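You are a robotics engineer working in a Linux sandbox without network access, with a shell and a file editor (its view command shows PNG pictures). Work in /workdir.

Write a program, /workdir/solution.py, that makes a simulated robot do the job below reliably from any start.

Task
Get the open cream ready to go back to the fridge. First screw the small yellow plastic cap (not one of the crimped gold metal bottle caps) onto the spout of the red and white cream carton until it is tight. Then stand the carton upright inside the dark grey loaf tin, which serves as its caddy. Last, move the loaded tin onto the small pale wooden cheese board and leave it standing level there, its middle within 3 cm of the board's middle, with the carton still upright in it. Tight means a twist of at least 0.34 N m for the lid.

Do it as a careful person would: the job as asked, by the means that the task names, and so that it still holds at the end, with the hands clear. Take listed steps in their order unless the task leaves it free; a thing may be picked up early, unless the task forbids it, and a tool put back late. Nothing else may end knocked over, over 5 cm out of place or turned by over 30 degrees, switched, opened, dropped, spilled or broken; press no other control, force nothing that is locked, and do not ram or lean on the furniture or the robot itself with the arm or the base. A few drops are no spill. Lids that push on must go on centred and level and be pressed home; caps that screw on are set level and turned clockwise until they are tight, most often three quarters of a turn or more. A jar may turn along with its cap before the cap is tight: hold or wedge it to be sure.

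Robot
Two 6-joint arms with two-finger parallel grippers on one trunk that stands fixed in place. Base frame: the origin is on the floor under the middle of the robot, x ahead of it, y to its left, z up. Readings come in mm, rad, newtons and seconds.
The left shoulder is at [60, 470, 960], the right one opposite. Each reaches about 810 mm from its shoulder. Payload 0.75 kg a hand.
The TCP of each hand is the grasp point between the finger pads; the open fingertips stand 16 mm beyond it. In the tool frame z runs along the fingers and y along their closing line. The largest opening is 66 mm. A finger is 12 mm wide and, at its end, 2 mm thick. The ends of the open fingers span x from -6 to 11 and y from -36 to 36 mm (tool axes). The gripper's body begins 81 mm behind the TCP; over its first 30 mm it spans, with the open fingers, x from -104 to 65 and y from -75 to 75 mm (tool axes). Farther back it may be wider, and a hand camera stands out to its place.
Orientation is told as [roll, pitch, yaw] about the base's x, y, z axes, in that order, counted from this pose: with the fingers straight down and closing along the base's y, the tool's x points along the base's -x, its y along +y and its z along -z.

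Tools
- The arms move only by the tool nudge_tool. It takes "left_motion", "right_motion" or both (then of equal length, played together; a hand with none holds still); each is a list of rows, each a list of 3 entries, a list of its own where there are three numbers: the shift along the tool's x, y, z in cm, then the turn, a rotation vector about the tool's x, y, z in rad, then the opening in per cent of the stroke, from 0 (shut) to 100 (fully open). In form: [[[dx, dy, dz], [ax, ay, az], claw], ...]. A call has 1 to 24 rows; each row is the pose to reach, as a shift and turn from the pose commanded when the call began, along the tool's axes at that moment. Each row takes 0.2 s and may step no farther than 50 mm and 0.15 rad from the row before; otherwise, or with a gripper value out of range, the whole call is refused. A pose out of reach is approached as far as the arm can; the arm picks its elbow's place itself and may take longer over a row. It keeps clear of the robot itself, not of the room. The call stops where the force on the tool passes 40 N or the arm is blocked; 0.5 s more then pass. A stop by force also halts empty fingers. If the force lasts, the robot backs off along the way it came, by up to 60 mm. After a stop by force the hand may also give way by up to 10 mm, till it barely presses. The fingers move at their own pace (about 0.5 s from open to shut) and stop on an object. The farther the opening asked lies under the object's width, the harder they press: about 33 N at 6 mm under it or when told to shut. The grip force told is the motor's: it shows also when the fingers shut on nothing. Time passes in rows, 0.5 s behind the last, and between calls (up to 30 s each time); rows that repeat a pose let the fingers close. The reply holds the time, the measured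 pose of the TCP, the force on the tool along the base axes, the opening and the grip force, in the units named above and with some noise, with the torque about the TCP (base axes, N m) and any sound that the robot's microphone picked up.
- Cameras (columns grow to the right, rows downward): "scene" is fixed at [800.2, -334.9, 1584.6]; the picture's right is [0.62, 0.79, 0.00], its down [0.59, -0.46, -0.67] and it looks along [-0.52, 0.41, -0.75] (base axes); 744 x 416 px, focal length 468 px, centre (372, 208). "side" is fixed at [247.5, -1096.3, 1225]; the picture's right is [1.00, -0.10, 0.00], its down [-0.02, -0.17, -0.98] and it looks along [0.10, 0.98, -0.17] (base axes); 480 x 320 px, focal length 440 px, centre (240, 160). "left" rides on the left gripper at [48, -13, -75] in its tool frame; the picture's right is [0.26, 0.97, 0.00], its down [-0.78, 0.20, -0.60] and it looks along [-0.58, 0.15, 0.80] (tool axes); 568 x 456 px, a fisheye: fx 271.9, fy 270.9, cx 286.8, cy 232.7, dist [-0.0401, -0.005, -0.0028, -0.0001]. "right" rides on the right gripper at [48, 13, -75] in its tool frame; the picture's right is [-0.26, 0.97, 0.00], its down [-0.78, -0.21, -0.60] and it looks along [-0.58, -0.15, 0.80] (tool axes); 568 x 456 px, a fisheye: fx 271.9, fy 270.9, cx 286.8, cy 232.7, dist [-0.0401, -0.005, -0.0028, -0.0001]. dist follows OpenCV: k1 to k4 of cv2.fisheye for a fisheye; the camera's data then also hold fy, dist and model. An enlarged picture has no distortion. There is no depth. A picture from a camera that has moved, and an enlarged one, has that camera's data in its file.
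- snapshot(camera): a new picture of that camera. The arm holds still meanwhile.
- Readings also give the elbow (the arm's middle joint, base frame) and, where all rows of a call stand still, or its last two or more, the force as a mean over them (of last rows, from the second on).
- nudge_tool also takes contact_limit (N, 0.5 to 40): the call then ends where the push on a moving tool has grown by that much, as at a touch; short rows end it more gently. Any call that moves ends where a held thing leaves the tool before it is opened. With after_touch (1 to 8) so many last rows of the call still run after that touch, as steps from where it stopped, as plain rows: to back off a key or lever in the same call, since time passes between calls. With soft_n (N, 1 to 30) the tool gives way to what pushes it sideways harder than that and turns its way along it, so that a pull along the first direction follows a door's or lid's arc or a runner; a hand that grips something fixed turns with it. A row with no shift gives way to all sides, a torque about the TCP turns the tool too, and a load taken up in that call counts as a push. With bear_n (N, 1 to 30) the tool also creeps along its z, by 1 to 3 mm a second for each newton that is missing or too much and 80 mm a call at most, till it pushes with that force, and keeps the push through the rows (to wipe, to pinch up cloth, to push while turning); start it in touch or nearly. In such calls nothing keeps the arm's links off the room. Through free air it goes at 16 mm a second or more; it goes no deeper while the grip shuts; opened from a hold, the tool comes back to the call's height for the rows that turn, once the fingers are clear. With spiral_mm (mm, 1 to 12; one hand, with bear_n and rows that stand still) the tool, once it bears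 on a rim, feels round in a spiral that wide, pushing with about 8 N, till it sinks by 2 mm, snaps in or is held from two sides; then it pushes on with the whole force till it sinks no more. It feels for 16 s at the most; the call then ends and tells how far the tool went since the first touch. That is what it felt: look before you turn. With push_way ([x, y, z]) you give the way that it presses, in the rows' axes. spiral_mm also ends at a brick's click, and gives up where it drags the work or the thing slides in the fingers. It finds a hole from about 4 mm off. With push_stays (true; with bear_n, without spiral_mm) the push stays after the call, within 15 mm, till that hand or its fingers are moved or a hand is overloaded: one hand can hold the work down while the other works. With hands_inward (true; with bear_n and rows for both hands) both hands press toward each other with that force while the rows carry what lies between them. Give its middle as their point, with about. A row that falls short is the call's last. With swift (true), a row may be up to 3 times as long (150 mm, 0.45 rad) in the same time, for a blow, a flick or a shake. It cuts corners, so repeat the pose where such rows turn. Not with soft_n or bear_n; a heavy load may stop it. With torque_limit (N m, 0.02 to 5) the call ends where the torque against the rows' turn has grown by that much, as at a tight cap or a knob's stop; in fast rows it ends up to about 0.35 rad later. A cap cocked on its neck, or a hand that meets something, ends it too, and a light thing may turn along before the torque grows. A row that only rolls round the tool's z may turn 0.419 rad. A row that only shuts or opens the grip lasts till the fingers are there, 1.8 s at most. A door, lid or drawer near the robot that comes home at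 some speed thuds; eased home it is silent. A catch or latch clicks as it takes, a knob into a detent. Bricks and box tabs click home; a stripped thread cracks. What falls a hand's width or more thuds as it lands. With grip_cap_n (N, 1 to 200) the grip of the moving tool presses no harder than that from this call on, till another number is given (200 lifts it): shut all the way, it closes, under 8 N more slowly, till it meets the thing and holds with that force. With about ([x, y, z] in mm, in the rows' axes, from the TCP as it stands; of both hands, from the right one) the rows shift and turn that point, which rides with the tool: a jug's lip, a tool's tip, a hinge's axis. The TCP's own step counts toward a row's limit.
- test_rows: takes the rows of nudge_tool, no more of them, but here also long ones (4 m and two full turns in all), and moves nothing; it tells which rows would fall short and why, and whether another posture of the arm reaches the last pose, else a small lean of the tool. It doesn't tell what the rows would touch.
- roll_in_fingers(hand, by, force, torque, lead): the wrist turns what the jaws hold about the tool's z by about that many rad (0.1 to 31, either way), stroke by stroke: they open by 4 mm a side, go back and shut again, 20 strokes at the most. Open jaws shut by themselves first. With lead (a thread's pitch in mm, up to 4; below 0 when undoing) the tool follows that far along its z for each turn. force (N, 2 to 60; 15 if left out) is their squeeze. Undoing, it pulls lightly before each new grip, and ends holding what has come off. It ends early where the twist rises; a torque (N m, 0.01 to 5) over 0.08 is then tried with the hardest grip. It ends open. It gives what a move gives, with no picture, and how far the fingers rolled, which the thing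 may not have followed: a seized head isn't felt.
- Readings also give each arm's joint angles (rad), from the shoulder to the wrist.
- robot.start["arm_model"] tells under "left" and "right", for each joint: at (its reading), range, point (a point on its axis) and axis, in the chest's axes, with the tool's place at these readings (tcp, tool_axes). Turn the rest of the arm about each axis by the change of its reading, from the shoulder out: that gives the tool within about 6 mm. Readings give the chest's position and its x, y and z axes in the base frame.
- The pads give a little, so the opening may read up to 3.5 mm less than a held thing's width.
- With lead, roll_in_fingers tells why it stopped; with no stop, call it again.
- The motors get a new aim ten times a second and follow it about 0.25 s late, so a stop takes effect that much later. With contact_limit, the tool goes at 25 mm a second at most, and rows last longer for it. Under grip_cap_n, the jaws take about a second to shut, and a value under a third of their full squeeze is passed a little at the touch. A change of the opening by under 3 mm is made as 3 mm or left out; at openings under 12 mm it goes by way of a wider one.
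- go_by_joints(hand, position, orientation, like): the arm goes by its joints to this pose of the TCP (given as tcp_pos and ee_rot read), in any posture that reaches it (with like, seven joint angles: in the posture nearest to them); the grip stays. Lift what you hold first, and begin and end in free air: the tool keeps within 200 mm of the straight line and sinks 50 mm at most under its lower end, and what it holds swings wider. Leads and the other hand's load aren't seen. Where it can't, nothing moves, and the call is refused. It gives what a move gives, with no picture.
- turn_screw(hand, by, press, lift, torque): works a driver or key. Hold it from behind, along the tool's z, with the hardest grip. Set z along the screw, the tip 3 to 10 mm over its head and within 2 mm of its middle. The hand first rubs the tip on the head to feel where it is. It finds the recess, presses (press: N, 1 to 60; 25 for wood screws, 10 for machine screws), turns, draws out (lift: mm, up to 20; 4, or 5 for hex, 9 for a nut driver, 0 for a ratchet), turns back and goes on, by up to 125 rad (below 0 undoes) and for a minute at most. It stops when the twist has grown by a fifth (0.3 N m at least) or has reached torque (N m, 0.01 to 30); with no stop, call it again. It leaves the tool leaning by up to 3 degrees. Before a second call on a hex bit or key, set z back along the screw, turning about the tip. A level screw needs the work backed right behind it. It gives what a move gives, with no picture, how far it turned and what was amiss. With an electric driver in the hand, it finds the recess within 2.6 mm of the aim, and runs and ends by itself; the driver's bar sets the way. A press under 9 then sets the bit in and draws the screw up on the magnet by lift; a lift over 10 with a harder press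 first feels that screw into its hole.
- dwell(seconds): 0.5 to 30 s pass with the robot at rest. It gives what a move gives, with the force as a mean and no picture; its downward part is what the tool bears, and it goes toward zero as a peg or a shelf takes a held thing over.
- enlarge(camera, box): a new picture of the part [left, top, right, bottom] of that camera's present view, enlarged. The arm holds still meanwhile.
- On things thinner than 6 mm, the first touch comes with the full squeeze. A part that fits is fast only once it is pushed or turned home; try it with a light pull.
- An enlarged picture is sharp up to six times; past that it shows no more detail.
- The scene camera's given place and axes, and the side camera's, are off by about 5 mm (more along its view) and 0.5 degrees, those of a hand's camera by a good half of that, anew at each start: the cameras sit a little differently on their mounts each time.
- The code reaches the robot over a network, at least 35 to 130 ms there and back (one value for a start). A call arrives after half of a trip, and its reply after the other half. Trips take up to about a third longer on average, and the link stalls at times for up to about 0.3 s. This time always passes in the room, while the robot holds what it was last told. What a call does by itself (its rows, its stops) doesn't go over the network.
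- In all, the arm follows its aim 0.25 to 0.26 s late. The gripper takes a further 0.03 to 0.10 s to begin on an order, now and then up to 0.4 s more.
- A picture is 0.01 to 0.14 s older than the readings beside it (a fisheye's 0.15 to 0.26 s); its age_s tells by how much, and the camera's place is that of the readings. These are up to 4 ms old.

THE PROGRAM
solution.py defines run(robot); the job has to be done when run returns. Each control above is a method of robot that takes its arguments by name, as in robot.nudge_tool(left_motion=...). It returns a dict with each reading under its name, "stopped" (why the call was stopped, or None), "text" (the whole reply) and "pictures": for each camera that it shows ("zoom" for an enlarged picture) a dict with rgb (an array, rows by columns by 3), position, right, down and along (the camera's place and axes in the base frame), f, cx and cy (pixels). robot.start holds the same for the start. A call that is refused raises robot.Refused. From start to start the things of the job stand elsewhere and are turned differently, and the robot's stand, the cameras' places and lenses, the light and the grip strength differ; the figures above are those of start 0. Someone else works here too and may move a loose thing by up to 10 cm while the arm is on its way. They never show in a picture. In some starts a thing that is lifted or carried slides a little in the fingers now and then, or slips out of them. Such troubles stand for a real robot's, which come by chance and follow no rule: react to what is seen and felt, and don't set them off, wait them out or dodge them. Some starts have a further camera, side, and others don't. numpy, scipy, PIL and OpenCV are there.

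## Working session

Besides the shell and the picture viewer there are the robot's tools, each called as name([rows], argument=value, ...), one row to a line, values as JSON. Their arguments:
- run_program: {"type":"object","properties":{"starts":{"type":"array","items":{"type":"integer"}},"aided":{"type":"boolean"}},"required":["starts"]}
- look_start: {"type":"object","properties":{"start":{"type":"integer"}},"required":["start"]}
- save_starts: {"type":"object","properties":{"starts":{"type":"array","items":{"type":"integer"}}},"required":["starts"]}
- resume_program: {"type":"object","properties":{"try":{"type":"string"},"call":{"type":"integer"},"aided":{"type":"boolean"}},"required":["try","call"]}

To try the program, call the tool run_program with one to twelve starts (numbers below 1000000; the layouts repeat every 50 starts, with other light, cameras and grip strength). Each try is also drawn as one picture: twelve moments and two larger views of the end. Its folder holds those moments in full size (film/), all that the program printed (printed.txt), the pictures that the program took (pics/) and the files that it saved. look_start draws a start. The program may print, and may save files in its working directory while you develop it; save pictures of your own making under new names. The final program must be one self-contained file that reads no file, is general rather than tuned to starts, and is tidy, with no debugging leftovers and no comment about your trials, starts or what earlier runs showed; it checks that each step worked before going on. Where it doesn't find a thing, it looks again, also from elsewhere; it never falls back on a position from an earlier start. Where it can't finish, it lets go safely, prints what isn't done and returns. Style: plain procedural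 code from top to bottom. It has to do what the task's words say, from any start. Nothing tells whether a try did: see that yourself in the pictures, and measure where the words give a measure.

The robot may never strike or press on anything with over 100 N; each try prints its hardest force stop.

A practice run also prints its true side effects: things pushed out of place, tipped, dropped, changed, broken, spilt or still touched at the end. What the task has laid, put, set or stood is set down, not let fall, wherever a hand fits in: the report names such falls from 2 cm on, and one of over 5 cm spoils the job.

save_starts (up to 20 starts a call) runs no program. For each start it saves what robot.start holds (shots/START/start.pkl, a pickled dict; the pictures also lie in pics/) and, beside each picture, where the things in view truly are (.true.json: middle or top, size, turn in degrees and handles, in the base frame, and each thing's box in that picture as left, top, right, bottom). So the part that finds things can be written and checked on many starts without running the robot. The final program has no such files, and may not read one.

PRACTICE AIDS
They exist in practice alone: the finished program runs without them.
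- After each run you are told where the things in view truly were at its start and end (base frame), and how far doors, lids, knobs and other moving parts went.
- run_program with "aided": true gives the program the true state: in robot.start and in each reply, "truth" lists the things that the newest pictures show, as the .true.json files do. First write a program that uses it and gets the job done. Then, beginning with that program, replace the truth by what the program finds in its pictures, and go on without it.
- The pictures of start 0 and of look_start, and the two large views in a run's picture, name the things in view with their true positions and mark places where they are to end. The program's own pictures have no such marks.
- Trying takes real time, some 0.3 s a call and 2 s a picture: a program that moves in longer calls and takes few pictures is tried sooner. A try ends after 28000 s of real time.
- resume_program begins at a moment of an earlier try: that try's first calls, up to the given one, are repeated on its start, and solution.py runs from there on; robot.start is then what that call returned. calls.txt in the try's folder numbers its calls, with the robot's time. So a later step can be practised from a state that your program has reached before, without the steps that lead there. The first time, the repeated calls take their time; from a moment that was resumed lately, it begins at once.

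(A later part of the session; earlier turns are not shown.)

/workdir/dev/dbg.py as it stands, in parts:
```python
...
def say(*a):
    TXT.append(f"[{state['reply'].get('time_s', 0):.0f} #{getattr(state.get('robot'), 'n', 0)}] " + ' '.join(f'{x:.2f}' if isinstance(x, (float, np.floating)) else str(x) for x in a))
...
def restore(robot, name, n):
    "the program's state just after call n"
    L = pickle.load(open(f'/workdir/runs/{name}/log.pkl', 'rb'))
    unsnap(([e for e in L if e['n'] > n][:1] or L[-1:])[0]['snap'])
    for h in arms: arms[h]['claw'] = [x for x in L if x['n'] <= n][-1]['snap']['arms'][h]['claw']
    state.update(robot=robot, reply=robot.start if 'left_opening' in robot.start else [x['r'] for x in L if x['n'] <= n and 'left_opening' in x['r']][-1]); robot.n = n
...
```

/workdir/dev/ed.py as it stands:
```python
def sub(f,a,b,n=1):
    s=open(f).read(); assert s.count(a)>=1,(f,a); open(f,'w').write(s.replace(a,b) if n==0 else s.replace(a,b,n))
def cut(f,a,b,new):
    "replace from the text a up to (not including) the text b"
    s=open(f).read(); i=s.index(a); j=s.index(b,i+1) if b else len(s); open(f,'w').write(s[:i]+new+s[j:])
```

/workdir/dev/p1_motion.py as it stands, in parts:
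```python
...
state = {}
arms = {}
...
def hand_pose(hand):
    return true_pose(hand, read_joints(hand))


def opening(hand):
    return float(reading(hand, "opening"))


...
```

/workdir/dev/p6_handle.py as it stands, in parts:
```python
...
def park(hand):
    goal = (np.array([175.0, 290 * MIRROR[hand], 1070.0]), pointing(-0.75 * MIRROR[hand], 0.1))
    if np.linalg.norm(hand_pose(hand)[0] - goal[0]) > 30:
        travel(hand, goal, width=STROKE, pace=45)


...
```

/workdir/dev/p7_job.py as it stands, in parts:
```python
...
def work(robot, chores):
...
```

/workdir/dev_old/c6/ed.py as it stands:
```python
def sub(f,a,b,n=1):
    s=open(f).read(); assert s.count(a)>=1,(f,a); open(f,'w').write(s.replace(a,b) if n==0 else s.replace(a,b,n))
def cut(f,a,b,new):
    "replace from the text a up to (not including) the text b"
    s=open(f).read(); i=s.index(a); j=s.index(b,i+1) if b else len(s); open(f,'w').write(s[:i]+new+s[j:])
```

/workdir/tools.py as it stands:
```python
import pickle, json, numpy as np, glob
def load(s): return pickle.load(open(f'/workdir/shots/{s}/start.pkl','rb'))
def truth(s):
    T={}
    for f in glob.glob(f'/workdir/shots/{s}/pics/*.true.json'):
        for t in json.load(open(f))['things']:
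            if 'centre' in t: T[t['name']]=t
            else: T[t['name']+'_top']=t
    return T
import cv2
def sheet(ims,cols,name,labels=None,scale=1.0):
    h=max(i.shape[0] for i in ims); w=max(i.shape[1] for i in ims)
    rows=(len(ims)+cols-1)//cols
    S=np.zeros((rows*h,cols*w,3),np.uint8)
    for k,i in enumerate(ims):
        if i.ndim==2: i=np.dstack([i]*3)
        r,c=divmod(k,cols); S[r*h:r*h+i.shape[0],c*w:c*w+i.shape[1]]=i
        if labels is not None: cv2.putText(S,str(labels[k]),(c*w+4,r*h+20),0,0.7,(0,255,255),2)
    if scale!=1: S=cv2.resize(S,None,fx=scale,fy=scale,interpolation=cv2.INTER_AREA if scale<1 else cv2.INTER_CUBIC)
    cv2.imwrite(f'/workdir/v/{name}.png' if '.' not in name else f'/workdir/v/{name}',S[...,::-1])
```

```bash
cd /workdir; cat dev/p5_plan.py
```

```text
# ---------------------------------------------------------------- room for the hands

OTHER = {"left": "right", "right": "left"}
MIRROR = {"left": 1.0, "right": -1.0}


def distance_to(points, name, pose):
    local = (points - pose[0]) @ pose[1]
    nearest = np.inf
    for box in np.array(BOXES[name], float):
        beyond = np.abs(local - box.mean(1)) - (box[:, 1] - box[:, 0]) / 2
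        nearest = min(nearest, np.min(np.linalg.norm(np.maximum(beyond, 0), axis=1) + np.minimum(beyond.max(1), 0)))
    return nearest


def obstacles(hand, *left_out):
    """The poses of all that this hand must keep clear of."""
    poses = {name: thing["pose"] for name, thing in things.items() if thing["pose"] and name not in arms[hand]["held"]}
    poses["hand"] = hand_pose(OTHER[hand])
    return without(poses, *left_out)


def without(poses, *names):
    return {name: pose for name, pose in poses.items() if name not in names}


def room(points, poses):
    return min([distance_to(points, name, pose) for name, pose in poses.items()] + [200.0])


def grasp_room(tool, width, name, poses):
    """The least gap around a hand at a grasp; the fingers may touch the thing that they take."""
    body = placed(tool, HAND_BODY)
    return min(room(body, poses), room(placed(tool, finger_points(width)), without(poses, name)), body[:, 2].min() - TABLE)


def ease_of(hand, *tools):
    """How far the arm is from its limits, and from being stretched, at the worst of these poses.

    Stretched, it reads its own friction as a large force and stops."""
    joints = np.array([joints_for(hand, *tool) for tool in tools])
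    return min(slack(joints), 0.45 * (joints[:, 2].min() - 0.68))


def tool_for(pose, held):
    """The hand's pose that puts a thing, held at this pose in the hand, at a pose in the room."""
    return compose(pose, relative(held, ORIGIN))


def backed_off(tool, distance):
    return shifted(tool, -distance * tool[1][:, 2])


def route(hand, goal, width=0.0, margin=12.0):
    """Poses that lead to a goal and keep the hand and its load clear of all known things; None if there are none."""
    start, poses = hand_pose(hand), obstacles(hand)
    points = np.vstack([HAND_BODY, finger_points(max(opening(hand), width)),
                        *(placed(held, thing_points(name)) for name, held in arms[hand]["held"].items())])
    least = min(margin, room(placed(start, points), poses) - 2, room(placed(goal, points), poses) - 2)
    floor = min(TABLE + margin, placed(start, points)[:, 2].min() - 2, placed(goal, points)[:, 2].min() - 2)

    def over(pose, z, back):
        inward = rot_z(bearing(hand, pose[0]))[:, 0]
        return at_height(pose[0], max(z, pose[0][2])) - back * inward, pose[1]

    def upright(pose):
        return pose[0], rot_about(np.cross(pose[1][:, 2], -UP) * 0.8) @ pose[1]

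    ways = [[goal]]
    middle, across = (start[0] + goal[0]) / 2, np.cross(UP, goal[0] - start[0]) / (flat(goal[0] - start[0]) + 1e-9)
    for aside in (40, -40, 80, -80):
        if (middle + aside * across)[0] > min(start[0][0], goal[0][0]):
            ways += [[(middle + aside * across, R), goal] for R in (start[1], goal[1])]
    for z in np.minimum(max(start[0][2], goal[0][2]) + np.array([0, 18, 40, 70, 100, 140, 190]), 1110):
        for back in (0,) if arms[hand]["load"] else (0, 60, 130):
            a, b = over(start, z, back), over(goal, z, back)
            ways += [[b, goal], [a, goal], [a, b, goal]]
            if arms[hand]["load"] is None and z > 1000:
                ways += [[a, upright(a), upright(b), b, goal]]
    options, bent = [], min(1.1, joints_for(hand, *start)[2], joints_for(hand, *goal)[2]) - 0.08
    for way in ways:
        path = plan(hand, start, way, 25.0, 0.15 * (len(way) == 1 and slack(joints_for(hand, *goal)) < 0))
        if path is not None:
            swept = np.vstack([placed(true_pose(hand, q), points) for q in path])
            if swept[:, 2].min() >= floor and room(swept, poses) >= least:
                options.append((min(q[2] for q in path), way))
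                if options[-1][0] > bent:
                    break
    return best_of(options)[1]


def go(hand, *poses, **options):
    """Make a short move; after a stop try once more, as the joints' friction alone may read as too much force."""
    for way in (poses, poses[-1:]):
        stopped = move(hand, *way, **options)
        check_hold(hand)
        if not stopped:
            return
    raise Trouble(f"the {hand} hand was stopped: {stopped}")


def travel(hand, goal, width=None, pace=35.0):
    """Go to a pose around all known things, with whatever the hand holds."""
    for slower in (1.0, 0.6, 0.4):
        way = route(hand, goal, width or 0.0)
        if way is None:
            raise Trouble(f"the {hand} hand has no free way to {np.round(goal[0])}")
        stopped = move(hand, *way, width=width, pace=slower * pace)
        check_hold(hand)
        if not stopped:
            return
    raise Trouble(f"the {hand} hand was stopped: {stopped}")


# ---------------------------------------------------------------- grasps

CAP_WIDTH, TIN_WIDTH = 42.0, 34.0
OVER_RIM = TIN_HEIGHT + 16


def cap_grasp(pose, heading, lean=0.0):
    R = pointing(heading, lean)
    return pose[0] + (1.0 + 4 * np.cos(lean) + 7 * np.sin(lean)) * UP - R @ [0.5, 0, 12], R


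def carton_grasp(pose, heading, lean, roll):
    R = pointing(heading, lean, roll)
    return pose[0] + 90 * UP - R @ [2, 0, 6], R


def hold_grasp(pose, heading):
    """From the side, camera on top, shallow enough to leave the spout to the other hand."""
    return pose[0] + 90 * UP - 18 * rot_z(heading)[:, 0], pointing(heading, 1.2, np.pi)


def tin_grasp(pose, hand, side, along, lean):
    """Astride a long wall, sloping with it and leaning along it, with the camera on the inner side."""
    R = pose[1] @ rot_about([-TIN_SLOPE * side, 0, 0]) @ pointing(0.0, lean, np.pi * (side * MIRROR[hand] < 0))
    return placed(pose, np.array([along, side * 50.5, TIN_HEIGHT - 33])) - R @ [3, 0, TIP], R


def best_of(options, works=lambda choice: True):
    """Of pairs (merit, choice), the one with the greatest merit that works. A merit of 1 means ample margins, 0 none."""
    return next((option for option in sorted(options, key=lambda option: -option[0]) if works(option[1])), (-1.0, None))


def can_carry(hand, pose, tool, goal):
    """Tell whether the joints allow a thing that is gripped at this pose to go straight to a goal."""
    return leg(hand, shifted(tool, 16 * UP), shifted(compose(goal, relative(pose, tool)), 16 * UP), 25.0, 0.0) is not None


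def best_cap_grasp(pose, poses, lean=0.0):
    options = []
    for turn in np.radians(np.arange(-165, 166, 15) if lean == 0 else np.arange(-90, 91, 15)):
        tool = cap_grasp(pose, bearing("left", pose[0]) + turn, lean)
        merit = min(ease_of("left", tool, backed_off(tool, 50)) / 0.15, 1.5)
        if merit > 0:
            merit = min(merit, grasp_room(tool, CAP_WIDTH, "cap", poses) / 14)
        options.append((merit - 0.05 * abs(turn), tool))
    return best_of(options)


def hold_merit(pose, heading, poses):
    """How well the right hand can hold a carton that stands here while the left hand works above its spout."""
    tool = hold_grasp(pose, heading)
    merit = min(ease_of("right", tool, backed_off(tool, 90), shifted(tool, 90 * UP)) / 0.17,
                ease_of("left", (pose[0] + (SPOUT_TOP + 35) * UP, pointing(bearing("left", pose[0])))) / 0.17, 1.5)
    if merit > 0:
        merit = min(merit, *(grasp_room(backed_off(tool, back), STROKE, "carton", poses) / 16 for back in (0, 45, 90)))
    return merit


def hold_heading(pose):
    return 0.5 + wrap(yaw_of(pose) - 0.5, np.pi / 2)


def cap_merit(pose, heading, poses):
    """How well the cap can be picked up while the carton is held here."""
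    if "cap" not in poses:
        return 1.5
    return best_cap_grasp(poses["cap"], {**poses, "carton": pose, "hand": hold_grasp(pose, heading)})[0]


def work_spots(poses):
    """Places and turns at which the carton could be held, the best first."""
    front = min(poses["tin"][0][0] - 10, things["carton"]["pose"][0][0])
    corners, spots = thing_points("carton")[::3], []
    for x in front + np.arange(0, 100, 14):
        for y in np.arange(20, 230, 14):
            for heading in np.radians([15, 25, 35, 42, 48]):
                pose = (np.array([x, y, TABLE]), rot_z(heading))
                merit = room(placed(pose, corners), poses) / 22
                if merit > 0.4:
                    spots.append((min(merit, hold_merit(pose, heading, poses)), pose))
    return sorted((spot for spot in spots if spot[0] > 0.4), key=lambda spot: -spot[0])


def best_work_spot(poses):
    best = (-1.0, None)
    for merit, pose in work_spots(poses):
        if merit <= best[0] or best[0] > 1.0:
            break
        if "cap" not in poses or flat(pose[0] - poses["cap"][0]) > 70:
            best = best_of([best, (min(merit, cap_merit(pose, yaw_of(pose), poses)), pose)])
    return best


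def best_carton_move(pose, target, poses):
    """A grasp with which the left hand can take the carton to a target, and the target turned to suit."""
    options = []
    for quarter in range(4):
        for lean in (0.0, 0.25, 0.5, 0.7, 0.95, 1.2):
            for roll in (0.0, np.pi):
                tool = carton_grasp(pose, yaw_of(pose) + quarter * np.pi / 2, lean, roll)
                merit = min(ease_of("left", tool, backed_off(tool, 70), shifted(tool, 45 * UP)) / 0.2,
                            grasp_room(tool, STROKE, "carton", poses) / 14, 1.3)
                for turn in np.arange(4) * np.pi / 2 if merit > 0 else ():
                    goal = (target[0], target[1] @ rot_z(turn))
                    end = compose(goal, relative(pose, tool))
                    swing = abs(joints_for("left", *end)[5] - joints_for("left", *tool)[5])
                    options.append((min(merit, ease_of("left", end, backed_off(end, 70)) / 0.2,
                                        grasp_room(end, STROKE, "carton", without(poses, "carton")) / 14)
                                    - 0.2 * lean - 0.05 * swing - 0.02 * roll, (tool, goal)))
    return best_of(options, lambda choice: can_carry("left", pose, *choice))


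def best_raising(pose, poses):
    """A hand and its grasp, leaning toward the foot of the fallen carton, with which to stand it up where it lies."""
    options = []
    for hand in arms:
        for lean in (0.4, 0.6, 0.8, 1.0):
            for roll in (0.0, np.pi):
                tool = placed(pose, np.array([12.0, 0.0, CARTON_HALF + 4])), pointing(yaw_of(pose) + np.pi, lean, roll)
                merit = min(ease_of(hand, tool, backed_off(tool, 80), shifted(tool, 65 * UP)) / 0.2,
                            grasp_room(tool, STROKE, "fallen carton", poses) / 10, 1.3)
                for turn in np.radians(np.arange(0, 360, 20)) if merit > 0 else ():
                    goal = (pose[0], pose[1] @ rot_z(turn))
                    end = compose(goal, relative(compose(pose, LYING), tool))
                    options.append((min(merit, ease_of(hand, end, backed_off(end, 80)) / 0.2,
                                        grasp_room(end, STROKE, "carton", without(poses, "fallen carton")) / 10)
                                    - 0.05 * abs(wrap(turn)), (hand, tool, goal)))
    return best_of(options, lambda choice: can_carry(choice[0], compose(pose, LYING), *choice[1:]))


def best_cap_move(poses, spot):
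    """A grasp with which the left hand can move the cap, and a place for it that is well away from the carton's spot."""
    pose = things["cap"]["pose"]
    merit, tool = best_of((merit - 0.5 * lean, tool) for lean in (0.0, 0.3, 0.55)
                          for merit, tool in [best_cap_grasp(pose, poses, lean)])
    options = []
    for x in max(spot[0][0], 370) + np.array([0, 35, 70, 110]):
        for y in spot[0][1] + np.array([130, 160, 190, 220, 260]):
            p = np.array([x, y, TABLE])
            goal = (p, rot_z(bearing("left", p) - bearing("left", pose[0])) @ pose[1])
            end = compose(goal, relative(pose, tool))
            options.append((min(merit, ease_of("left", end) / 0.15, grasp_room(end, CAP_WIDTH, "cap", without(poses, "cap")) / 20,
                                cap_merit(spot, yaw_of(spot), {**poses, "cap": goal})) - 0.0005 * flat(p - pose[0]), (tool, goal)))
    return best_of(options)


def best_tin_move(pose, target, poses):
    """A hand and its grasp on a long wall, as near the load's middle as there is room, to take the tin to a target.

    An arm that reaches far can still hold the loaded tin, but it can hardly lift it."""
    balance, options = 0.4 * relative(pose, poses["carton"])[0][0] * inside(poses["carton"][0], "tin"), []
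    goal = (target[0], rot_z(wrap(yaw_of(target) - yaw_of(pose), np.pi)) @ pose[1])
    for hand in ("right", "left"):
        side = 1.0 if pose[1][:, 1] @ (SHOULDER[hand] - pose[0] - [400, 0, 0]) > 0 else -1.0
        for along in np.arange(-60, 61, 10):
            for lean in np.linspace(-0.75, 0.75, 11):
                tool = tin_grasp(pose, hand, side, along, lean)
                end = compose(goal, relative(pose, tool))
                first, last = joints_for(hand, *tool), joints_for(hand, *end)
                merit = min(ease_of(hand, tool, backed_off(tool, 90), shifted(end, 20 * UP), backed_off(end, 70)) / 0.2, 1.2)
                if merit > 0 and abs(last[5] - first[5]) < 3:
                    merit = min(merit, *(grasp_room(backed_off(tool, back), TIN_WIDTH, "tin", poses) / 10 for back in (0, 30, 60)))
                    merit *= np.interp(first[1], [0.45, 0.65], [1.0, 0.45])
                    options.append((merit - 0.01 * abs(along - balance) - 0.2 * abs(lean), (hand, tool, goal)))
    return best_of(options)


def on_board():
    return shifted(things["board"]["pose"], BOARD_HEIGHT * UP)


def best_place_in_tin(tin, held, poses):
    """Where in the tin the right hand can stand the carton: toward the end that leaves the best grasp on the tin."""
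    options = []
    for along in (55, -55):
        p = placed(tin, np.array([along, 0.0, TIN_FLOOR]))
        onward = best_tin_move(tin, on_board(), {**standing(), "carton": (p, tin[1])})[0]
        for turn in np.radians(np.arange(0, 360, 7.5)):
            goal = (p, tin[1] @ rot_z(turn))
            tool = tool_for(goal, held)
            merit = min(ease_of("right", tool, backed_off(tool, 70), shifted(tool, 95 * UP)) / 0.17, 1.2)
            if merit > 0:
                merit = min(merit, *(grasp_room(backed_off(tool, back), STROKE, "carton", poses) / 12 for back in (0, 35, 70)))
                options.append((min(merit - 0.3 * abs(np.sin(2 * turn)), onward + 0.2) + 0.1 * merit, goal))
    return best_of(options, lambda goal: route("right", shifted(tool_for(goal, held), OVER_RIM * UP)))
```

```bash
cd /workdir; cat dev/p6_handle.py dev/dbg.py
```

```text
# ---------------------------------------------------------------- finding things


def look(camera, *wanted):
    """Take a picture with a hand's camera or a fixed one; return the wanted things that it does not show."""
    view = hand_view(camera) if camera in arms else room_view(camera)
    if camera in arms:
        if arms[camera]["load"] in IN_HAND:
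            measure_load(view)
        for hand in arms:
            hide_load(view, hand)
    seen = see(view, wanted, [name for name in things if name not in wanted])
    return [name for name in wanted if name not in seen]


def park(hand):
    goal = (np.array([175.0, 290 * MIRROR[hand], 1070.0]), pointing(-0.75 * MIRROR[hand], 0.1))
    if np.linalg.norm(hand_pose(hand)[0] - goal[0]) > 30:
        travel(hand, goal, width=STROKE, pace=45)


def look_over(hand, place, *wanted):
    """Look at the table from above, from one of several places."""
    x, y, heading, lean = ((380, 130, -1.2, 0.0), (330, 130, -0.6, 0.1), (420, 280, -0.3, 0.2), (430, 40, -1.0, 0.5))[place]
    travel(hand, (np.array([x, y * MIRROR[hand], 1080.0]), pointing(heading * MIRROR[hand], lean)), width=STROKE, pace=45)
    return look(hand, *wanted)


def find(*names, first=None):
    """Look for things with one camera after another as they stand, then with each free hand from several places."""
    free = [hand for hand in ("left", "right") if arms[hand]["load"] is None]
    for camera in dict.fromkeys([first or "scene", "scene", *free]):
        names = names and look(camera, *names)
    for hand in free if "cap" in names or "carton" in names else free[::-1]:
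        if names:
            if OTHER[hand] in free:
                park(OTHER[hand])
            for place in range(4):
                names = names and look_over(hand, place, *names)
            park(hand)
            names = names and look("scene", *names)
    if names:
        state["lost"] |= set(names)
        raise Trouble(f"the {names[0]} was not found")


def watch_board():
    """See whether the board is still where it was; under the tin it shows only if it has been moved."""
    if board_covered():
        look("scene", "board")
    else:
        find("board")


def not_yet_seen():
    return [name for name in ("tin", "board", "carton", "cap") if things[name]["pose"] is None]


def survey():
    """Find all four things, and learn from them how far each hand is from where it is read."""
    for camera in cameras:
        see(room_view(camera), not_yet_seen() if camera == "scene" else [], list(standing()))
    for hand in ("right", "left"):
        park(OTHER[hand])
        for place in range(4):
            look_over(hand, place, *not_yet_seen())
            if np.trace(state["covariance"][np.ix_(arms[hand]["slots"][3:6], arms[hand]["slots"][3:6])]) < np.radians(2.4) ** 2:
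                break
    find(*not_yet_seen())


# ---------------------------------------------------------------- taking, carrying and setting down

WIDTH = {"cap": CAP_WIDTH, "carton": STROKE, "fallen carton": STROKE, "tin": TIN_WIDTH}
STAGES = {"cap": (50, 16), "carton": (80, 45), "fallen carton": (85, 55), "tin": (80, 48)}
WEIGHT = {"cap": 0.0, "carton": 2.5, "tin": 3.5}
SQUEEZE = {"cap": 200, "carton": 15, "tin": 200}
HELD_OPENING = {"cap": (21.0, 30.0), "carton": (48.0, 61.0), "tin": (1.0, 14.0)}
SYMMETRY = {"cap": 1e-9, "carton": np.pi / 2, "fallen carton": 2 * np.pi, "tin": np.pi}


def chosen(option, what):
    merit, choice = option
    if merit < 0.1:
        raise Trouble(f"there is no room to {what}")
    return choice


def stayed(name, before):
    """Tell whether a thing is still about where it was, and keep counting its turn from the same side."""
    p, turn = things[name]["pose"][0], wrap(yaw_of(things[name]["pose"]) - yaw_of(before), SYMMETRY[name])
    things[name]["pose"] = (p, rot_z(turn) @ before[1])
    return flat(p - before[0]) < 14 and abs(turn) < 0.15


def check_hold(hand):
    name = arms[hand]["load"]
    if name and not HELD_OPENING[name][0] < opening(hand) < HELD_OPENING[name][1]:
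        state["lost"] |= set(arms[hand]["held"])
        arms[hand].update(load=None, held={}, weight=0.0)
        raise Trouble(f"the {name} is not in the {hand} hand")


def close_on(hand, name, tool):
    """Grip a thing, which centres it between the fingers; a carton in the tin rides along."""
    miss = relative(hand_pose(hand), tool)[0] * [1, 0, 1]
    names = [name] + ["carton"] * (name == "tin" and inside(things["carton"]["pose"][0], "tin"))
    arms[hand].update(load=name, held={other: shifted(relative(tool, things[other]["pose"]), miss) for other in names})
    say('close on', name, 'miss', relative(hand_pose(hand), tool)[0])
    grip(hand, 0, grip_cap_n=SQUEEZE[name])
    show(hand, 'gripped'); tell(name)
    check_hold(hand)


def take(hand, name, tool):
    """Come up to a grasp in stages, measuring the thing anew at each, and grip it. False if it has been moved."""
    planned = things[name]["pose"]
    grasp = relative(planned, tool)
    far, near = STAGES[name]
    travel(hand, backed_off(tool, far), width=WIDTH[name])
    for onward in ([near], [0.85 * near, 0]):
        hidden = all([look(camera, name) for camera in ["scene"] * (name == "tin") + [hand]])
        if hidden:
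            go(hand, backed_off(tool, far + 30), pace=15)
            find(name, first=hand)
        if not stayed(name, planned):
            return False
        tool = compose(things[name]["pose"], grasp)
        if hidden:
            travel(hand, backed_off(tool, far), width=WIDTH[name])
        go(hand, *(backed_off(tool, distance) for distance in onward), pace=15 if onward[-1] else 8)
    if name == "cap":
        sink(hand, min(hand_pose(hand)[0][2] - tool[0][2], 3.0) + 3.5)
    if name == "fallen carton":
        things["carton"]["pose"], things[name]["pose"], name = compose(things[name]["pose"], LYING), None, "carton"
        state["lost"].add("fallen carton")
    close_on(hand, name, tool)
    return True


def let_go(hand):
    """Open the fingers, note where the load stands and draw back."""
    arm, q, gripped = arms[hand], read_joints(hand), arms[hand]["load"]
    grip(hand, WIDTH[gripped])
    show(hand, 'let go'); tell(*arm['held'])
    for name in list(arm["held"]):
        held = arm["held"].pop(name)
        p, R = compose(true_pose(hand, q), held)
        things[name]["pose"] = (at_height(p, level_at(name, p)), rot_z(yaw_of((p, R))))
        link = link_of(lambda change: compose(true_pose(hand, q, arm["offsets"] + change), held), 9)
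        tie(state["covariance"], name, arm, link, 4.0, 0.05)
    arm["load"] = None
    go(hand, backed_off(hand_pose(hand), STAGES[gripped][0]), pace=15)


def lift(hand, height=16.0):
    """Raise the load straight up, and see how it sits in the fingers."""
    go(hand, shifted(hand_pose(hand), height * UP), pace=8, weight=sum(WEIGHT[name] for name in arms[hand]["held"]))
    show(hand, 'lifted'); tell(*arms[hand]['held'])
    if arms[hand]["load"] in IN_HAND:
        measure_load(hand_view(hand))


def tool_at(hand, goal):
    """The hand's pose that puts its load at a goal."""
    return tool_for(goal, arms[hand]["held"][arms[hand]["load"]])


def carry(hand, goal, clearance=16.0):
    travel(hand, shifted(tool_at(hand, goal), clearance * UP), pace=20 if arms[hand]["load"] == "cap" else 13)
    show(hand, f'over {tool_at(hand, goal)[0] + clearance * UP}'); tell()


def set_down(hand, goal):
    """Lower the load from above a goal till it stands, and let go."""
    tool = tool_at(hand, goal)
    go(hand, (at_height(tool[0], hand_pose(hand)[0][2] - 2), tool[1]), shifted(tool, 12 * UP), pace=12, ease=False)
    show(hand, 'low'); tell(*arms[hand]['held'])
    go(hand, shifted(tool, -3 * UP), pace=3, weight=0.0, free=False)
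    show(hand, f'down {tool[0]} goal {goal[0]}'); tell(*arms[hand]['held'])
    let_go(hand)


def put(hand, goal):
    lift(hand)
    carry(hand, goal)
    set_down(hand, goal)


def move_carton(target):
    tool, goal = chosen(best_carton_move(things["carton"]["pose"], target, obstacles("left")), "move the carton")
    if take("left", "carton", tool):
        put("left", goal)


def raise_carton():
    hand, tool, goal = chosen(best_raising(things["fallen carton"]["pose"], standing()), "stand the carton up again")
    park(OTHER[hand])
    if take(hand, "fallen carton", tool):
        things["carton"]["pose"] = goal
        lift(hand, 65)
        carry(hand, goal)
        set_down(hand, goal)
        find("carton", first=hand)


def shift_tin(target):
    hand, tool, goal = chosen(best_tin_move(things["tin"]["pose"], target, standing()), "take the tin")
    park(OTHER[hand])
    if take(hand, "tin", tool):
        put(hand, goal)
        park(hand)
        find("tin")


def make_room():
    """Move one thing, so that one hand can hold the carton while the other picks up the cap and screws it on."""
    poses = standing()
    merit, spot = best_work_spot(without(poses, "carton"))
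    say('spot', merit, spot and spot[0])
    if merit > 0.62:
        return move_carton(spot)
    spots = work_spots(without(poses, "carton", "cap"))
    if "cap" in poses and spots and spots[0][0] > 0.75:
        merit, choice = best_cap_move(poses, spots[0][1])
        if merit > 0.3:
            if take("left", "cap", choice[0]):
                put("left", choice[1])
            return
    if poses["tin"][0][1] > -115 or not spots:
        shift_tin((np.array([poses["tin"][0][0], min(poses["tin"][0][1] - 40, -130), TABLE]), rot_z(np.pi / 2)))
    else:
        move_carton(max((spot for _, spot in spots), key=lambda spot: min(flat(spot[0] - pose[0]) for pose in poses.values())))


def hold_carton():
    """Take the carton from the side with the right hand, after making room for that if need be."""
    carton, poses = things["carton"]["pose"], without(standing(), "carton")
    heading = hold_heading(carton)
    merit = min(hold_merit(carton, heading, poses), cap_merit(carton, heading, poses))
    say('as it is', merit)
    if merit < 0.45:
        park("right")
        make_room()
    else:
        park("left")
        if take("right", "carton", hold_grasp(carton, heading)) and not measure_load(hand_view("right")):
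            raise Trouble("the carton does not sit in the hand as it should")


# ---- development aids
import pickle, time, copy, traceback, sys
np.set_printoptions(precision=1, suppress=True, linewidth=200)
import os
REAL = {}
LOG = []
TXT = []
NAMES = {'cap': 'lid', 'carton': 'light cream carton', 'tin': 'loaf tin', 'board': 'cheese board', 'fallen carton': 'light cream carton'}
def say(*a):
    TXT.append(f"[{state['reply'].get('time_s', 0):.0f} #{getattr(state.get('robot'), 'n', 0)}] " + ' '.join(f'{x:.2f}' if isinstance(x, (float, np.floating)) else str(x) for x in a))
def show(h, tag=''):
    r = state['reply']
    say(tag, h[0], 'p', hand_pose(h)[0], 'F', reading(h, 'force'), 'M', r[h + '_moment'], 'o', opening(h), 'g', r[h + '_grasp_force'], 'q5', float(np.degrees(read_joints(h)[5])), 
        [l[:130] for l in r['text'].split('\n') if not l.startswith(('left', 'right', 'chest', 'time_s', 'stops so'))] or '')
def truth_of(r, name):
    c = [t for t in r.get('truth', []) if t['name'] == NAMES[name] and 'centre' in t and t['centre'][0] < 760]
    return c[0] if c else None
def tell(*names):
    r = state['robot'].last
    x = [f"{n} {[int(v) for v in t['centre']]} y{t['yaw']:.0f} t{t['tilt']}" for n in names or list(NAMES)[:4] for t in [truth_of(r, n)] if t]
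    if x: say('   TRUE', *x)
def from_truth():
    for n in NAMES:
        t = truth_of(state['robot'].last, n)
        if t: put(n, (np.array([*t['centre'][:2], t['foot_top_z'][0]]), rot_z(np.radians(t['yaw']))), 5)
def snap():
    return copy.deepcopy(dict(arms=arms, cameras=cameras, things={n: dict(t, outline=t['outline'].__name__) for n, t in things.items()},
                              state={k: v for k, v in state.items() if k not in ('robot', 'reply')}))
def unsnap(s):
    s = copy.deepcopy(s); arms.update(s['arms']); cameras.clear(); cameras.update(s['cameras']); state['lost'] = {n for n, t in s['things'].items() if t['pose'] is None}; state.update(s['state'])
    things.update({n: dict(t, outline=globals()[t['outline']]) for n, t in s['things'].items()})
    if 'fallen carton' not in s['things']:
        k = len(state['covariance']); state['covariance'] = block_diag(state['covariance'], np.eye(3)); state['lost'].add('fallen carton')
        things['fallen carton'] = dict(outline=fallen_carton_outline, pose=None, slots=k + np.arange(3))
class Spy:
    def __init__(s, robot):
        s.r = robot; s.start = s.last = robot.start; s.Refused = robot.Refused; s.n = 0; s.keep('start', {}, robot.start, snap())
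    def keep(s, name, kw, r, before):
        r = dict(r); r['pictures'] = {c: dict(p, rgb=cv2.imencode('.jpg', p['rgb'], [cv2.IMWRITE_JPEG_QUALITY, 97, cv2.IMWRITE_JPEG_SAMPLING_FACTOR, cv2.IMWRITE_JPEG_SAMPLING_FACTOR_444])[1]) for c, p in r.get('pictures', {}).items()}
        LOG.append(dict(n=s.n, name=name, kw=kw, r=r, snap=before))
    def __getattr__(s, name):
        def call(**kw):
            before = snap(); t0 = os.times().elapsed; r = getattr(s.r, name)(**kw); REAL[name] = REAL.get(name, 0) + os.times().elapsed - t0; s.n += 1; s.last = r; s.keep(name, kw, r, before)
            if r.get('stopped'): say('STOPPED', str(r['stopped'])[:150])
            return r
        return call
_accept = accept
def accept(res):
    _accept(res); r = getattr(state['robot'], 'last', {})
    def one(n):
        t = truth_of(r, n); p = things[n]['pose']
        return f"{n} {p[0][:2]} {np.degrees(yaw_of(p)):.0f} q{res['score'][n]:.2f}" + (f" e{p[0][:2] - t['centre'][:2]}" if t else '')
    say('  seen', getattr(state['robot'], 'n', 0) and LOG[-1]['kw'].get('camera'), *[one(n) for n in res['score']])
_measure_load = measure_load
def measure_load(view):
    arm = view['owner']; a = arm['held'][arm['load']]; s = _measure_load(view); b = arm['held'][arm['load']]
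    say('  load', arm['load'], state['dbg'][0], 'moved', b[0] - a[0], np.degrees(rot_vector(b[1] @ a[1].T)), 'tilt', np.degrees((hand_pose(view['hand'])[1] @ b[1])[:2, 2])); return s
_run = globals().get('run')
def run(robot):
    try: _run(Spy(robot))
    except Exception: TXT.append(traceback.format_exc()); print(traceback.format_exc()[-400:])
    finally:
        say('REAL', {k: int(v) for k, v in REAL.items()}, 'cpu', time.process_time())
        pickle.dump(LOG, open('log.pkl', 'wb')); open('trace.txt', 'w').write('\n'.join(TXT) + '\n')
def restore(robot, name, n):
    "the program's state just after call n"
    L = pickle.load(open(f'/workdir/runs/{name}/log.pkl', 'rb'))
    unsnap(([e for e in L if e['n'] > n][:1] or L[-1:])[0]['snap'])
    for h in arms: arms[h]['claw'] = [x for x in L if x['n'] <= n][-1]['snap']['arms'][h]['claw']
    state.update(robot=robot, reply=robot.start if 'left_opening' in robot.start else [x['r'] for x in L if x['n'] <= n and 'left_opening' in x['r']][-1]); robot.n = n
def zoom(robot, cam, P, half=70):
    pic = robot.start['pictures'].get(cam)
    if pic is None: return
    v = make_view(dict(pic, rgb=np.zeros((4, 4, 3), np.uint8))); v['owner'] = {'offsets': np.zeros(6)}; u, w = project(v, P)
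    W, H = (744, 416) if cam == 'scene' else (480, 320); b = half * H / W
    u = np.clip(u, half, W - half); w = np.clip(w, b, H - b)
    robot.enlarge(camera=cam, box=[int(u - half), int(w - b), int(u + half), int(w + b)])
```

```bash
cd /workdir; cat dev/p7_job.py; cat dev/x10.py; cat dev/mock.py
```

```text
# ---------------------------------------------------------------- screwing the cap on

FIRST_ROLL, LAST_ROLL = -2.85, 2.8
SEATED, HOME = -2.2, -5.3
TIGHTENING = 0.42


def cap_from_spout(height):
    """Where the cap's lower edge is from the middle of the spout's rim, as the holding hand's camera sees both.

    It is looked for near this height, and the offset along the line of sight is left out. None if no cap shows."""
    view = hand_view("right")
    if not measure_load(view):
        raise Trouble("the carton does not sit in the hand as it should")
    p, R = pose_of("carton")
    spout = p + SPOUT_TOP * R[:, 2]
    sight = spout - eye_pose(view)[0]
    axes = rot_z(np.arctan2(sight[1], sight[0]))

    def place(x):
        return [relative(eye_pose(view), (spout + height * UP + axes @ (x[:3] * [0.5, 3.0, 3.5]),
                                          rot_about(axes[:, :2] @ (x[3:] * [0.07, 0.04])) @ R))]

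    x, _, [score] = fit_outlines(view, [cap_side_outline], place, 5)
    say('cap from spout', 3 * x[1], height + 3.5 * x[2], 'along', 0.5 * x[0], 'tilt', float(np.degrees(0.07 * x[3])), 'q', score, 'axis', axes[:2, 1]); tell('cap', 'carton')
    return height * UP + axes @ (x[:3] * [0.0, 3.0, 3.5]) if score > 0.2 else None


def cap_height():
    offset = cap_from_spout(-3.0)
    return np.inf if offset is None else offset[2]


def screwing_pose(spout, roll):
    return pointing(bearing("left", spout), 0.0, roll + arms["left"]["offsets"][5])


def find_spout():
    """Measure the held cap and the spout in one picture of the left hand."""
    view = hand_view("left")
    if not measure_load(view):
        raise Trouble("the cap does not sit in the hand as it should")
    hide_load(view, "left")
    result = measure(view, ["carton"], {"carton": things["carton"]["pose"]})
    if result["score"]["carton"] < STILL_THERE["carton"]:
        raise Trouble("the spout is not where it was")
    accept(result)
    return things["carton"]["pose"][0] + SPOUT_TOP * UP


def set_cap_on():
    """Set the cap level on the spout, feel about with it till it drops over the rim, and bear on it lightly.

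    The left hand's camera gives the aim; the right hand's corrects it and tells the cap's height."""
    spout = things["carton"]["pose"][0] + SPOUT_TOP * UP
    R = screwing_pose(spout, FIRST_ROLL)
    travel("left", (spout + 45 * UP - 22 * R[:, 0], R))
    spout = find_spout()
    on_rim = spout - R @ arms["left"]["held"]["cap"][0]
    say('held cap', arms["left"]["held"]["cap"][0]); tell('cap', 'carton')
    go("left", (on_rim + 20 * UP, R), (on_rim + 7 * UP, R), pace=8)
    line_up("left", spout - pose_of("cap")[0])
    offset = cap_from_spout(pose_of("cap")[0][2] - spout[2])
    if offset is None:
        offset = pose_of("cap")[0] - spout
    line_up("left", -offset)
    show('left', f'hover {on_rim}'); tell('cap', 'carton')
    sink("left", offset[2] + 4)
    for size in np.linspace(0.026, 0.05, 5):
        offset = cap_from_spout(-1.5)
        show('left', f'sunk'); tell('cap', 'carton')
        if offset is None or offset[2] < SEATED:
            break
        feel_about("left", -offset, size)
        sink("left", 1)
    sink("left", 6)
    check_hold("left")


def twist_felt():
    return float(-reading("left", "moment") @ read_pose("left")[1][:, 2])


def turn_cap(idle):
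    """Turn the cap clockwise in ever smaller steps; tell whether it got tight before the wrist's end."""
    while twist_felt() < idle + TIGHTENING:
        if read_joints("left")[5] > LAST_ROLL:
            return False
        if twist("left", float(np.clip((idle + TIGHTENING + 0.05 - twist_felt()) / 1.5, 0.05, 0.28))):
            raise Trouble("the left hand was stopped while turning the cap")
        check_hold("left")
        say('   turn', np.degrees(read_joints('left')[5]), twist_felt(), hand_pose('left')[0], hand_pose('right')[0])
    return True


def leave_cap_on():
    """Let go of the cap on the spout; from now on it is part of the carton."""
    grip("left", CAP_WIDTH)
    arms["left"].update(load=None, held={})
    things["cap"]["pose"], things["carton"]["outline"], state["cap"] = None, closed_carton_outline, "loose"
    go("left", shifted(hand_pose("left"), 45 * UP), pace=12)


def screw_on():
    """Seat the held cap and turn it; where it rides on the rim or jams high up, turn it back and aim anew."""
    for _ in range(4):
        set_cap_on()
        twist("left", 0.8)
        if cap_height() < SEATED:
            tight = turn_cap(min(twist_felt(), 0.12))
            if not tight or cap_height() < HOME:
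                leave_cap_on()
                state["cap"] = "tight" if tight else "loose"
                return
        twist("left", FIRST_ROLL - 0.1 - read_joints("left")[5])
        go("left", shifted(hand_pose("left"), 25 * UP), pace=8)
    raise Trouble("the cap does not take the thread")


def turn_further():
    """Grip the cap where it sits on the spout and go on turning; one that is not on the thread is lifted off."""
    height = cap_height()
    if height == np.inf:
        things["carton"]["outline"], state["cap"] = open_carton_outline, "off"
        state["lost"].add("cap")
        raise Trouble("the cap is not on the spout")
    R = screwing_pose(things["carton"]["pose"][0], -1.5)
    for distance in (50, 18):
        travel("left", (things["carton"]["pose"][0] + (SPOUT_TOP + height + 16 + distance) * UP - R[:, 0], R), width=CAP_WIDTH)
        result = measure(hand_view("left"), ["carton"], {"carton": things["carton"]["pose"]})
        if result["score"]["carton"] > STILL_THERE["carton"]:
            accept(result)
    things["cap"]["pose"] = (things["carton"]["pose"][0] + (SPOUT_TOP + height) * UP, np.eye(3))
    tool = (things["cap"]["pose"][0] + 16 * UP - R[:, 0], R)
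    go("left", shifted(tool, 15 * UP), tool, pace=6)
    line_up("left", tool[0] - hand_pose("left")[0])
    sink("left", hand_pose("left")[0][2] - tool[0][2])
    close_on("left", "cap", tool)
    if height > SEATED:
        things["cap"]["pose"], things["carton"]["outline"], state["cap"] = state["cap's place"], open_carton_outline, "off"
        go("left", shifted(hand_pose("left"), 25 * UP), pace=8)
        return
    sink("left", 4)
    tight = turn_cap(0.08) and cap_height() < HOME
    leave_cap_on()
    state["cap"] = "tight" if tight else "loose"


def close_carton():
    """Take the next step toward a tight cap."""
    if state["cap"] == "off" and things["cap"]["pose"] is None and arms["left"]["load"] is None:
        find("cap")
    elif arms["right"]["load"] is None:
        hold_carton()
    elif arms["left"]["load"]:
        screw_on()
    elif state["cap"] == "loose":
        turn_further()
    else:
        state["cap's place"] = things["cap"]["pose"]
        take("left", "cap", chosen(best_cap_grasp(things["cap"]["pose"], obstacles("left")), "pick up the cap"))


# ---------------------------------------------------------------- the tin and the board

def carton_in_tin():
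    return arms["right"]["load"] != "carton" and inside(things["carton"]["pose"][0], "tin")


def tin_on_board():
    return "tin" in standing() and flat(things["tin"]["pose"][0] - things["board"]["pose"][0]) < 20


def load_tin():
    """Take the next step toward standing the carton in the tin."""
    if arms["right"]["load"] is None:
        return hold_carton()
    park("left")
    lift("right", TIN_FLOOR + OVER_RIM)
    for _ in range(4):
        tin = things["tin"]["pose"]
        goal = chosen(best_place_in_tin(tin, arms["right"]["held"]["carton"], obstacles("right")), "stand the carton in the tin")
        carry("right", goal, OVER_RIM)
        find("tin", first="right")
        if stayed("tin", tin):
            set_down("right", compose(things["tin"]["pose"], relative(tin, goal)))
            return find("carton", "tin", first="right")
    raise Trouble("the tin was never where it had been seen")


def serve_tin():
    """Take the loaded tin by its wall and carry it onto the board in short steps, watching the board and the hold.

    A wider opening tells that the tin has slid till its thick rim caught, where it hangs with its far side dipped:
    then it is set down for a new grip, or carried higher if it is over the board already."""
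    hand, tool, _ = chosen(best_tin_move(things["tin"]["pose"], on_board(), standing()), "take the tin")
    say('tin grasp', hand, relative(things['tin']['pose'], tool)[0], np.degrees(joints_for(hand, *tool)))
    park(OTHER[hand])
    if not take(hand, "tin", tool):
        return
    gripped = arms[hand]["held"]
    lift(hand)
    hanging = False
    for _ in range(20):
        if opening(hand) > 6.2 and not hanging:
            arms[hand]["held"] = {name: shifted(pose, -16 * gripped["tin"][1][:, 2]) for name, pose in gripped.items()}
            hanging = True
            say('hangs from rim', pose_of('tin')[0]); tell('tin')
        watch_board()
        board, (p, R) = things["board"]["pose"], pose_of("tin")
        below = (at_height(p, TABLE), rot_z(yaw_of((p, R))))
        rest, turn = board[0] - below[0], wrap(yaw_of(board) - yaw_of(below), np.pi)
        if hanging and distance_to(placed(below, thing_points("tin")), "board", board) > 3:
            set_down(hand, below)
            return find("tin", "carton", first=hand)
        if max(flat(rest), 80 * abs(turn)) < 6:
            return set_down(hand, (board[0] + BOARD_HEIGHT * UP, rot_z(turn) @ below[1]))
        clear = p[2] > TABLE + BOARD_HEIGHT + (22 if hanging else 8)
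        share = clear * min(1.0, 35 / max(flat(rest), 150 * abs(turn)))
        carry(hand, (below[0] + share * rest + BOARD_HEIGHT * UP, rot_z(share * turn) @ below[1]), 42.0 if hanging else 22.0)
    raise Trouble("the tin did not get over the board")


# ---------------------------------------------------------------- the job

def clear_hand(hand):
    """Set down what the hand holds where it was taken, and draw it back."""
    name = arms[hand]["load"]
    if name == "cap" and np.linalg.norm(pose_of("cap")[0] - pose_of("carton")[0] - SPOUT_TOP * UP) < 14:
        leave_cap_on()
    elif name and np.linalg.norm(pose_of(name)[0] - things[name]["pose"][0]) < 10:
        let_go(hand)
    elif name:
        put(hand, things[name]["pose"])
    elif hand_pose(hand)[0][2] < 1040:
        grip(hand, max(opening(hand), TIN_WIDTH))
        move(hand, backed_off(hand_pose(hand), 60), pace=15)
    park(hand)


def clear_hands():
    for hand in arms:
        clear_hand(hand)


def give_up(hand):
    """Leave nothing in the hand; if its load cannot be put back, lower it where it is till it rests."""
    try:
        clear_hand(hand)
    except (Trouble, state["robot"].Refused):
        up = read_pose(hand)[1][2]
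        if arms[hand]["load"]:
            p = pose_of(arms[hand]["load"])[0]
            drop = p[2] - level_at(arms[hand]["load"], p) + 8
            nudge(hand, [(-up * drop * k / 20, np.zeros(3)) for k in range(1, 21)], contact_limit=20)
            grip(hand, WIDTH[arms[hand]["load"]])
            arms[hand].update(load=None, held={})
        nudge(hand, [(np.array([0, 0, -15.0 * k]), np.zeros(3)) for k in range(1, 6)])


def look_around():
    watch_board()
    find("tin", "fallen carton" if "fallen carton" in standing() else "carton", *["cap"] * (state["cap"] == "off"))


def undone():
    steps = {"the cap is not screwed on tight": state["cap"] == "tight",
             "the carton does not stand in the tin": all(things[name]["pose"] for name in ("carton", "tin")) and carton_in_tin(),
             "the tin does not stand on the board": all(things[name]["pose"] for name in ("tin", "board")) and tin_on_board()}
    return [step for step, done in steps.items() if not done]


def next_step():
    """Do what the state of things calls for; True once the job is seen to be done."""
    if "fallen carton" in standing():
        raise_carton()
    elif state["cap"] != "tight":
        close_carton()
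    elif not carton_in_tin():
        load_tin()
    elif not tin_on_board():
        serve_tin()
    else:
        clear_hands()
        look_around()
        return not undone()
    return False


def run(robot):
    set_up(robot)
    work(robot, [survey])


def work(robot, chores):
    troubles = 0
    for _ in range(70):
        try:
            if chores:
                chores[0]()
                chores.pop(0)
            elif next_step():
                return print("done")
        except (Trouble, robot.Refused) as trouble:
            print("trouble:", trouble); say('TROUBLE', trouble); tell()
            chores, troubles = [clear_hands, look_around], troubles + 1
            if troubles > 8:
                break
    for hand in arms:
        give_up(hand)
    print("not done:", "; ".join(undone()) or "the result could not be checked")


def sweep(hand, shift):
    """Swing the TCP to and fro by the wrist while it creeps across a place this far aside."""
    arm, wrist = arms[hand], np.array([0, 0, 0, 1, 1, 0])
    change = np.linalg.solve(jacobian(hand, read_joints(hand))[:2, 3:5], shift[:2])
    middle = arm["aim"] - arm["way"] * JOINT_PLAY * wrist + np.pad(change, (3, 1))
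    arm["way"] = arm["way"] * (1 - wrist)
    play(hand, [middle + np.pad([0.05 * np.sin(3 * np.pi * t), np.copysign(0.017, change[1]) * t], (3, 1))
                for t in np.linspace(-1, 1, 23)[1:]] + [middle, middle])


def run(robot):
    restore(robot, '026_start13', 37)
    spout = things["carton"]["pose"][0] + SPOUT_TOP * UP
    R = screwing_pose(spout, FIRST_ROLL)
    travel("left", (spout + 45 * UP - 22 * R[:, 0], R))
    spout = find_spout()
    on_rim = spout - R @ arms["left"]["held"]["cap"][0]
    for aside in ((0, 3), (0, -3), (3, 0), (-3, 0), (2.5, 2.5), (-2.5, -2.5), (2.5, -2.5), (-2.5, 2.5)):
        p = on_rim + R[:, :2] @ aside
        go("left", (p + 20 * UP, R), (p + 8 * UP, R), pace=8)
        offset = cap_from_spout(pose_of("cap")[0][2] - spout[2])
        say('held cap', aside)
        show('left', f'hover'); tell('cap', 'carton')
        sink("left", offset[2] + 3.5)
        for _ in range(3):
            offset = cap_from_spout(-2.0)
            show('left', f'sunk'); tell('cap', 'carton')
            if offset[2] < SEATED: break
            sweep("left", -offset)
"kinematic dry run of the planner on random layouts"
import sys; sys.path.insert(0,'/workdir'); sys.path.insert(0,'/workdir/dev')
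import numpy as np, time, solution as S
from scipy.spatial.transform import Rotation
from tools import load, truth
np.set_printoptions(precision=0,suppress=True,linewidth=200)
class R: start=load(0); Refused=type('Refused',(Exception,),{}); last={}; n=0
S.calibrate_mount=lambda *a:None
OUT=[]
def setq(h,q):
    p,M=S.forward(h,q); r=S.state['reply']; r[h+'_tcp_pos']=p; r[h+'_ee_rot']=Rotation.from_matrix(M@S.DOWN).as_euler('xyz')
def move(hand,*poses,pace=35.,width=None,**k):
    path=S.plan(hand,S.hand_pose(hand),poses,pace) or S.plan(hand,S.hand_pose(hand),poses,pace,0.15)
    if path is None: raise S.Trouble(f'the {hand} hand cannot reach {np.round(poses[-1][0])}')
    setq(hand,path[-1])
    if width is not None: S.state['reply'][hand+'_opening']=width
    if S.arms[hand]['load']=='tin': STAT.setdefault("lift",path[-1][1]); STAT["q1"]=max(STAT.get('q1',-9),path[-1][1]); STAT['q2']=min(STAT.get('q2',9),path[-1][2]); STAT['h']=hand[0]
def grip(hand,width,**k):
    n=S.arms[hand]['load']; S.state['reply'][hand+'_opening']={'cap':25,'carton':54,'tin':4}[n] if width==0 else width
    if width==0: OUT.append(f'{hand[0]}:{n}')
def screw_on():
    spout=S.things['carton']['pose'][0]+S.SPOUT_TOP*S.UP; M=S.screwing_pose(spout,S.FIRST_ROLL)
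    S.travel('left',(spout+45*S.UP-22*M[:,0],M)); S.go('left',(spout+15*S.UP,M)); q=S.read_joints('left'); q[5]=2.0; setq('left',q); S.leave_cap_on(); S.state['cap']='tight'
_chosen=S.chosen
def chosen(o,what):
    if o[0]<0.45: OUT.append(f'[{what} {o[0]:.2f}]')
    return _chosen(o,what)
STAT={}
def patch():
    S.move=move; S.grip=grip; S.look=lambda *a:[]; S.measure_load=lambda v:True; S.hand_view=lambda h:None; S.sink=lambda *a:None
    S.show=S.tell=S.say=lambda *a:None; S.screw_on=screw_on; S.chosen=chosen
def layout(seed):
    g=np.random.default_rng(seed)
    while True:
        b=np.array([525 if g.random()<.6 else g.uniform(494,575),g.uniform(-140,40)]); cap=b+[-105,260]
        t=np.array([b[0]-g.uniform(143,180),g.uniform(-257,116)]); c=np.array([g.uniform(335,545),g.uniform(20,310)])
        P={'board':(b,90),'cap':(cap,0),'tin':(t,90),'carton':(c,g.uniform(0,360))}
        if g.random()<.4:
            n=g.choice(['tin','tin','carton','cap','board']); a=g.uniform(0,7); P[n]=(P[n][0]+g.uniform(40,100)*np.array([np.cos(a),np.sin(a)]),P[n][1]+g.uniform(-15,15))
        P={n:(np.array([*p,860.]),S.rot_z(np.radians(a))) for n,(p,a) in P.items()}
        if min(p[0][0] for p in P.values())>330 and all(S.room(S.placed(P[n],S.thing_points(n)),S.without(P,n))>(12 if n in('cap','carton') else 5) for n in P): return P
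def start(P):
    S.state.clear(); R.start=dict(load(0)); S.set_up(R); OUT.clear(); STAT.clear()
    for n in P: S.things[n]['pose']=P[n]
    for h in S.arms: S.park(h)
def finish():
    try:
        for k in range(14):
            if S.next_step(): return True
        OUT.append('LOOP')
    except S.Trouble as e: OUT.append('TROUBLE '+str(e))
if __name__=='__main__':
    patch(); bad=0; seeds=range(int(sys.argv[1]),int(sys.argv[2])) if len(sys.argv)>2 else [int(x) for x in sys.argv[1].split(',')]
    for seed in seeds:
        P=layout(seed); t0=time.time(); start(P); ok=finish(); bad+=not ok
        if not ok or '[' in ' '.join(OUT) or len(OUT)>6 or STAT["lift"]>0.56:
            print(seed,*[f'{n} {P[n][0][:2]}' for n in P],'%.0f'%(np.degrees(S.yaw_of(P['carton']))%90),' '.join(OUT),STAT and '%s lift %.0f q1 %.0f q2 %.0f'%(STAT["h"],np.degrees(STAT["lift"]),np.degrees(STAT['q1']),np.degrees(STAT['q2'])),'%.0fs'%(time.time()-t0),flush=True)
    print('bad',bad,'of',len(seeds))
```

```bash
cd /workdir/dev; python3 - <<'E'
from ed import sub
sub('mock.py',"    for h in S.arms: S.park(h)\n","    S.state['lost']={'fallen carton'}\n    for h in S.arms: S.park(h)\n")
E
cd /workdir; cat > dev/x11.py <<'E'


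def run(robot):
    restore(robot, '026_start2', 80)
    for hand in arms:
        say(hand, arms[hand]['load'], hand_pose(hand)[0], opening(hand))
    state["lost"].add("carton")
    work(robot, [clear_hands, look_around])
E
grep -n "#7[5-9]\|#8[0-3]" runs/026_start2/trace.txt | cut -c1-260; sed -n 74,84p runs/026_start2/calls.txt | cut -c1-200; cat /tmp/r_moved.txt
```

```text
86:[124 #76] lifted r p [359.8 117.7 952. ] F [-0.3  0.  -7.1] M [-0.08, -0.21, -0.31] o 53.70 g 13.80 q5 -75.84 
87:[124 #76]    TRUE carton [371, 121, 933] y119 t1
88:[124 #77]   load carton 0.48 moved [-0.2  0.1  0. ] [-0.5  0.1  0.2] tilt [0.1 0.5]
89:[124 #78] STOPPED stopped in row 9 (right hand): the held thing left the tool; the commanded pose is now the measured one
90:[128 #78] TROUBLE the carton is not in the right hand
91:[128 #78]    TRUE cap [436, -30, 887] y-157 t91 carton [411, 29, 888] y-71 t91 tin [373, -174, 895] y90 t0 board [525, -53, 872] y90 t0
92:[135 #81]   seen scene board [525.5 -50.3] 90 q0.75 e[0.5 2.7] tin [ 373.3 -169.7] 90 q0.65 e[0.3 4.3]
93:[135 #82]   seen scene tin [ 373.4 -169.6] 90 q0.65 e[0.4 4.4] board [525.6 -50.5] 90 q0.73 e[0.6 2.5]
94:[135 #83]   seen left board [525.7 -50.3] 90 q0.45 e[0.7 2.7]
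74 118.0 s nudge_tool
75 122.2 s nudge_tool
76 123.8 s nudge_tool
77 123.8 s snapshot
78 128.3 s nudge_tool
79 133.8 s nudge_tool
80 135.2 s nudge_tool
81 135.3 s snapshot
82 135.8 s snapshot
83 137.3 s snapshot
84 138.3 s snapshot
```

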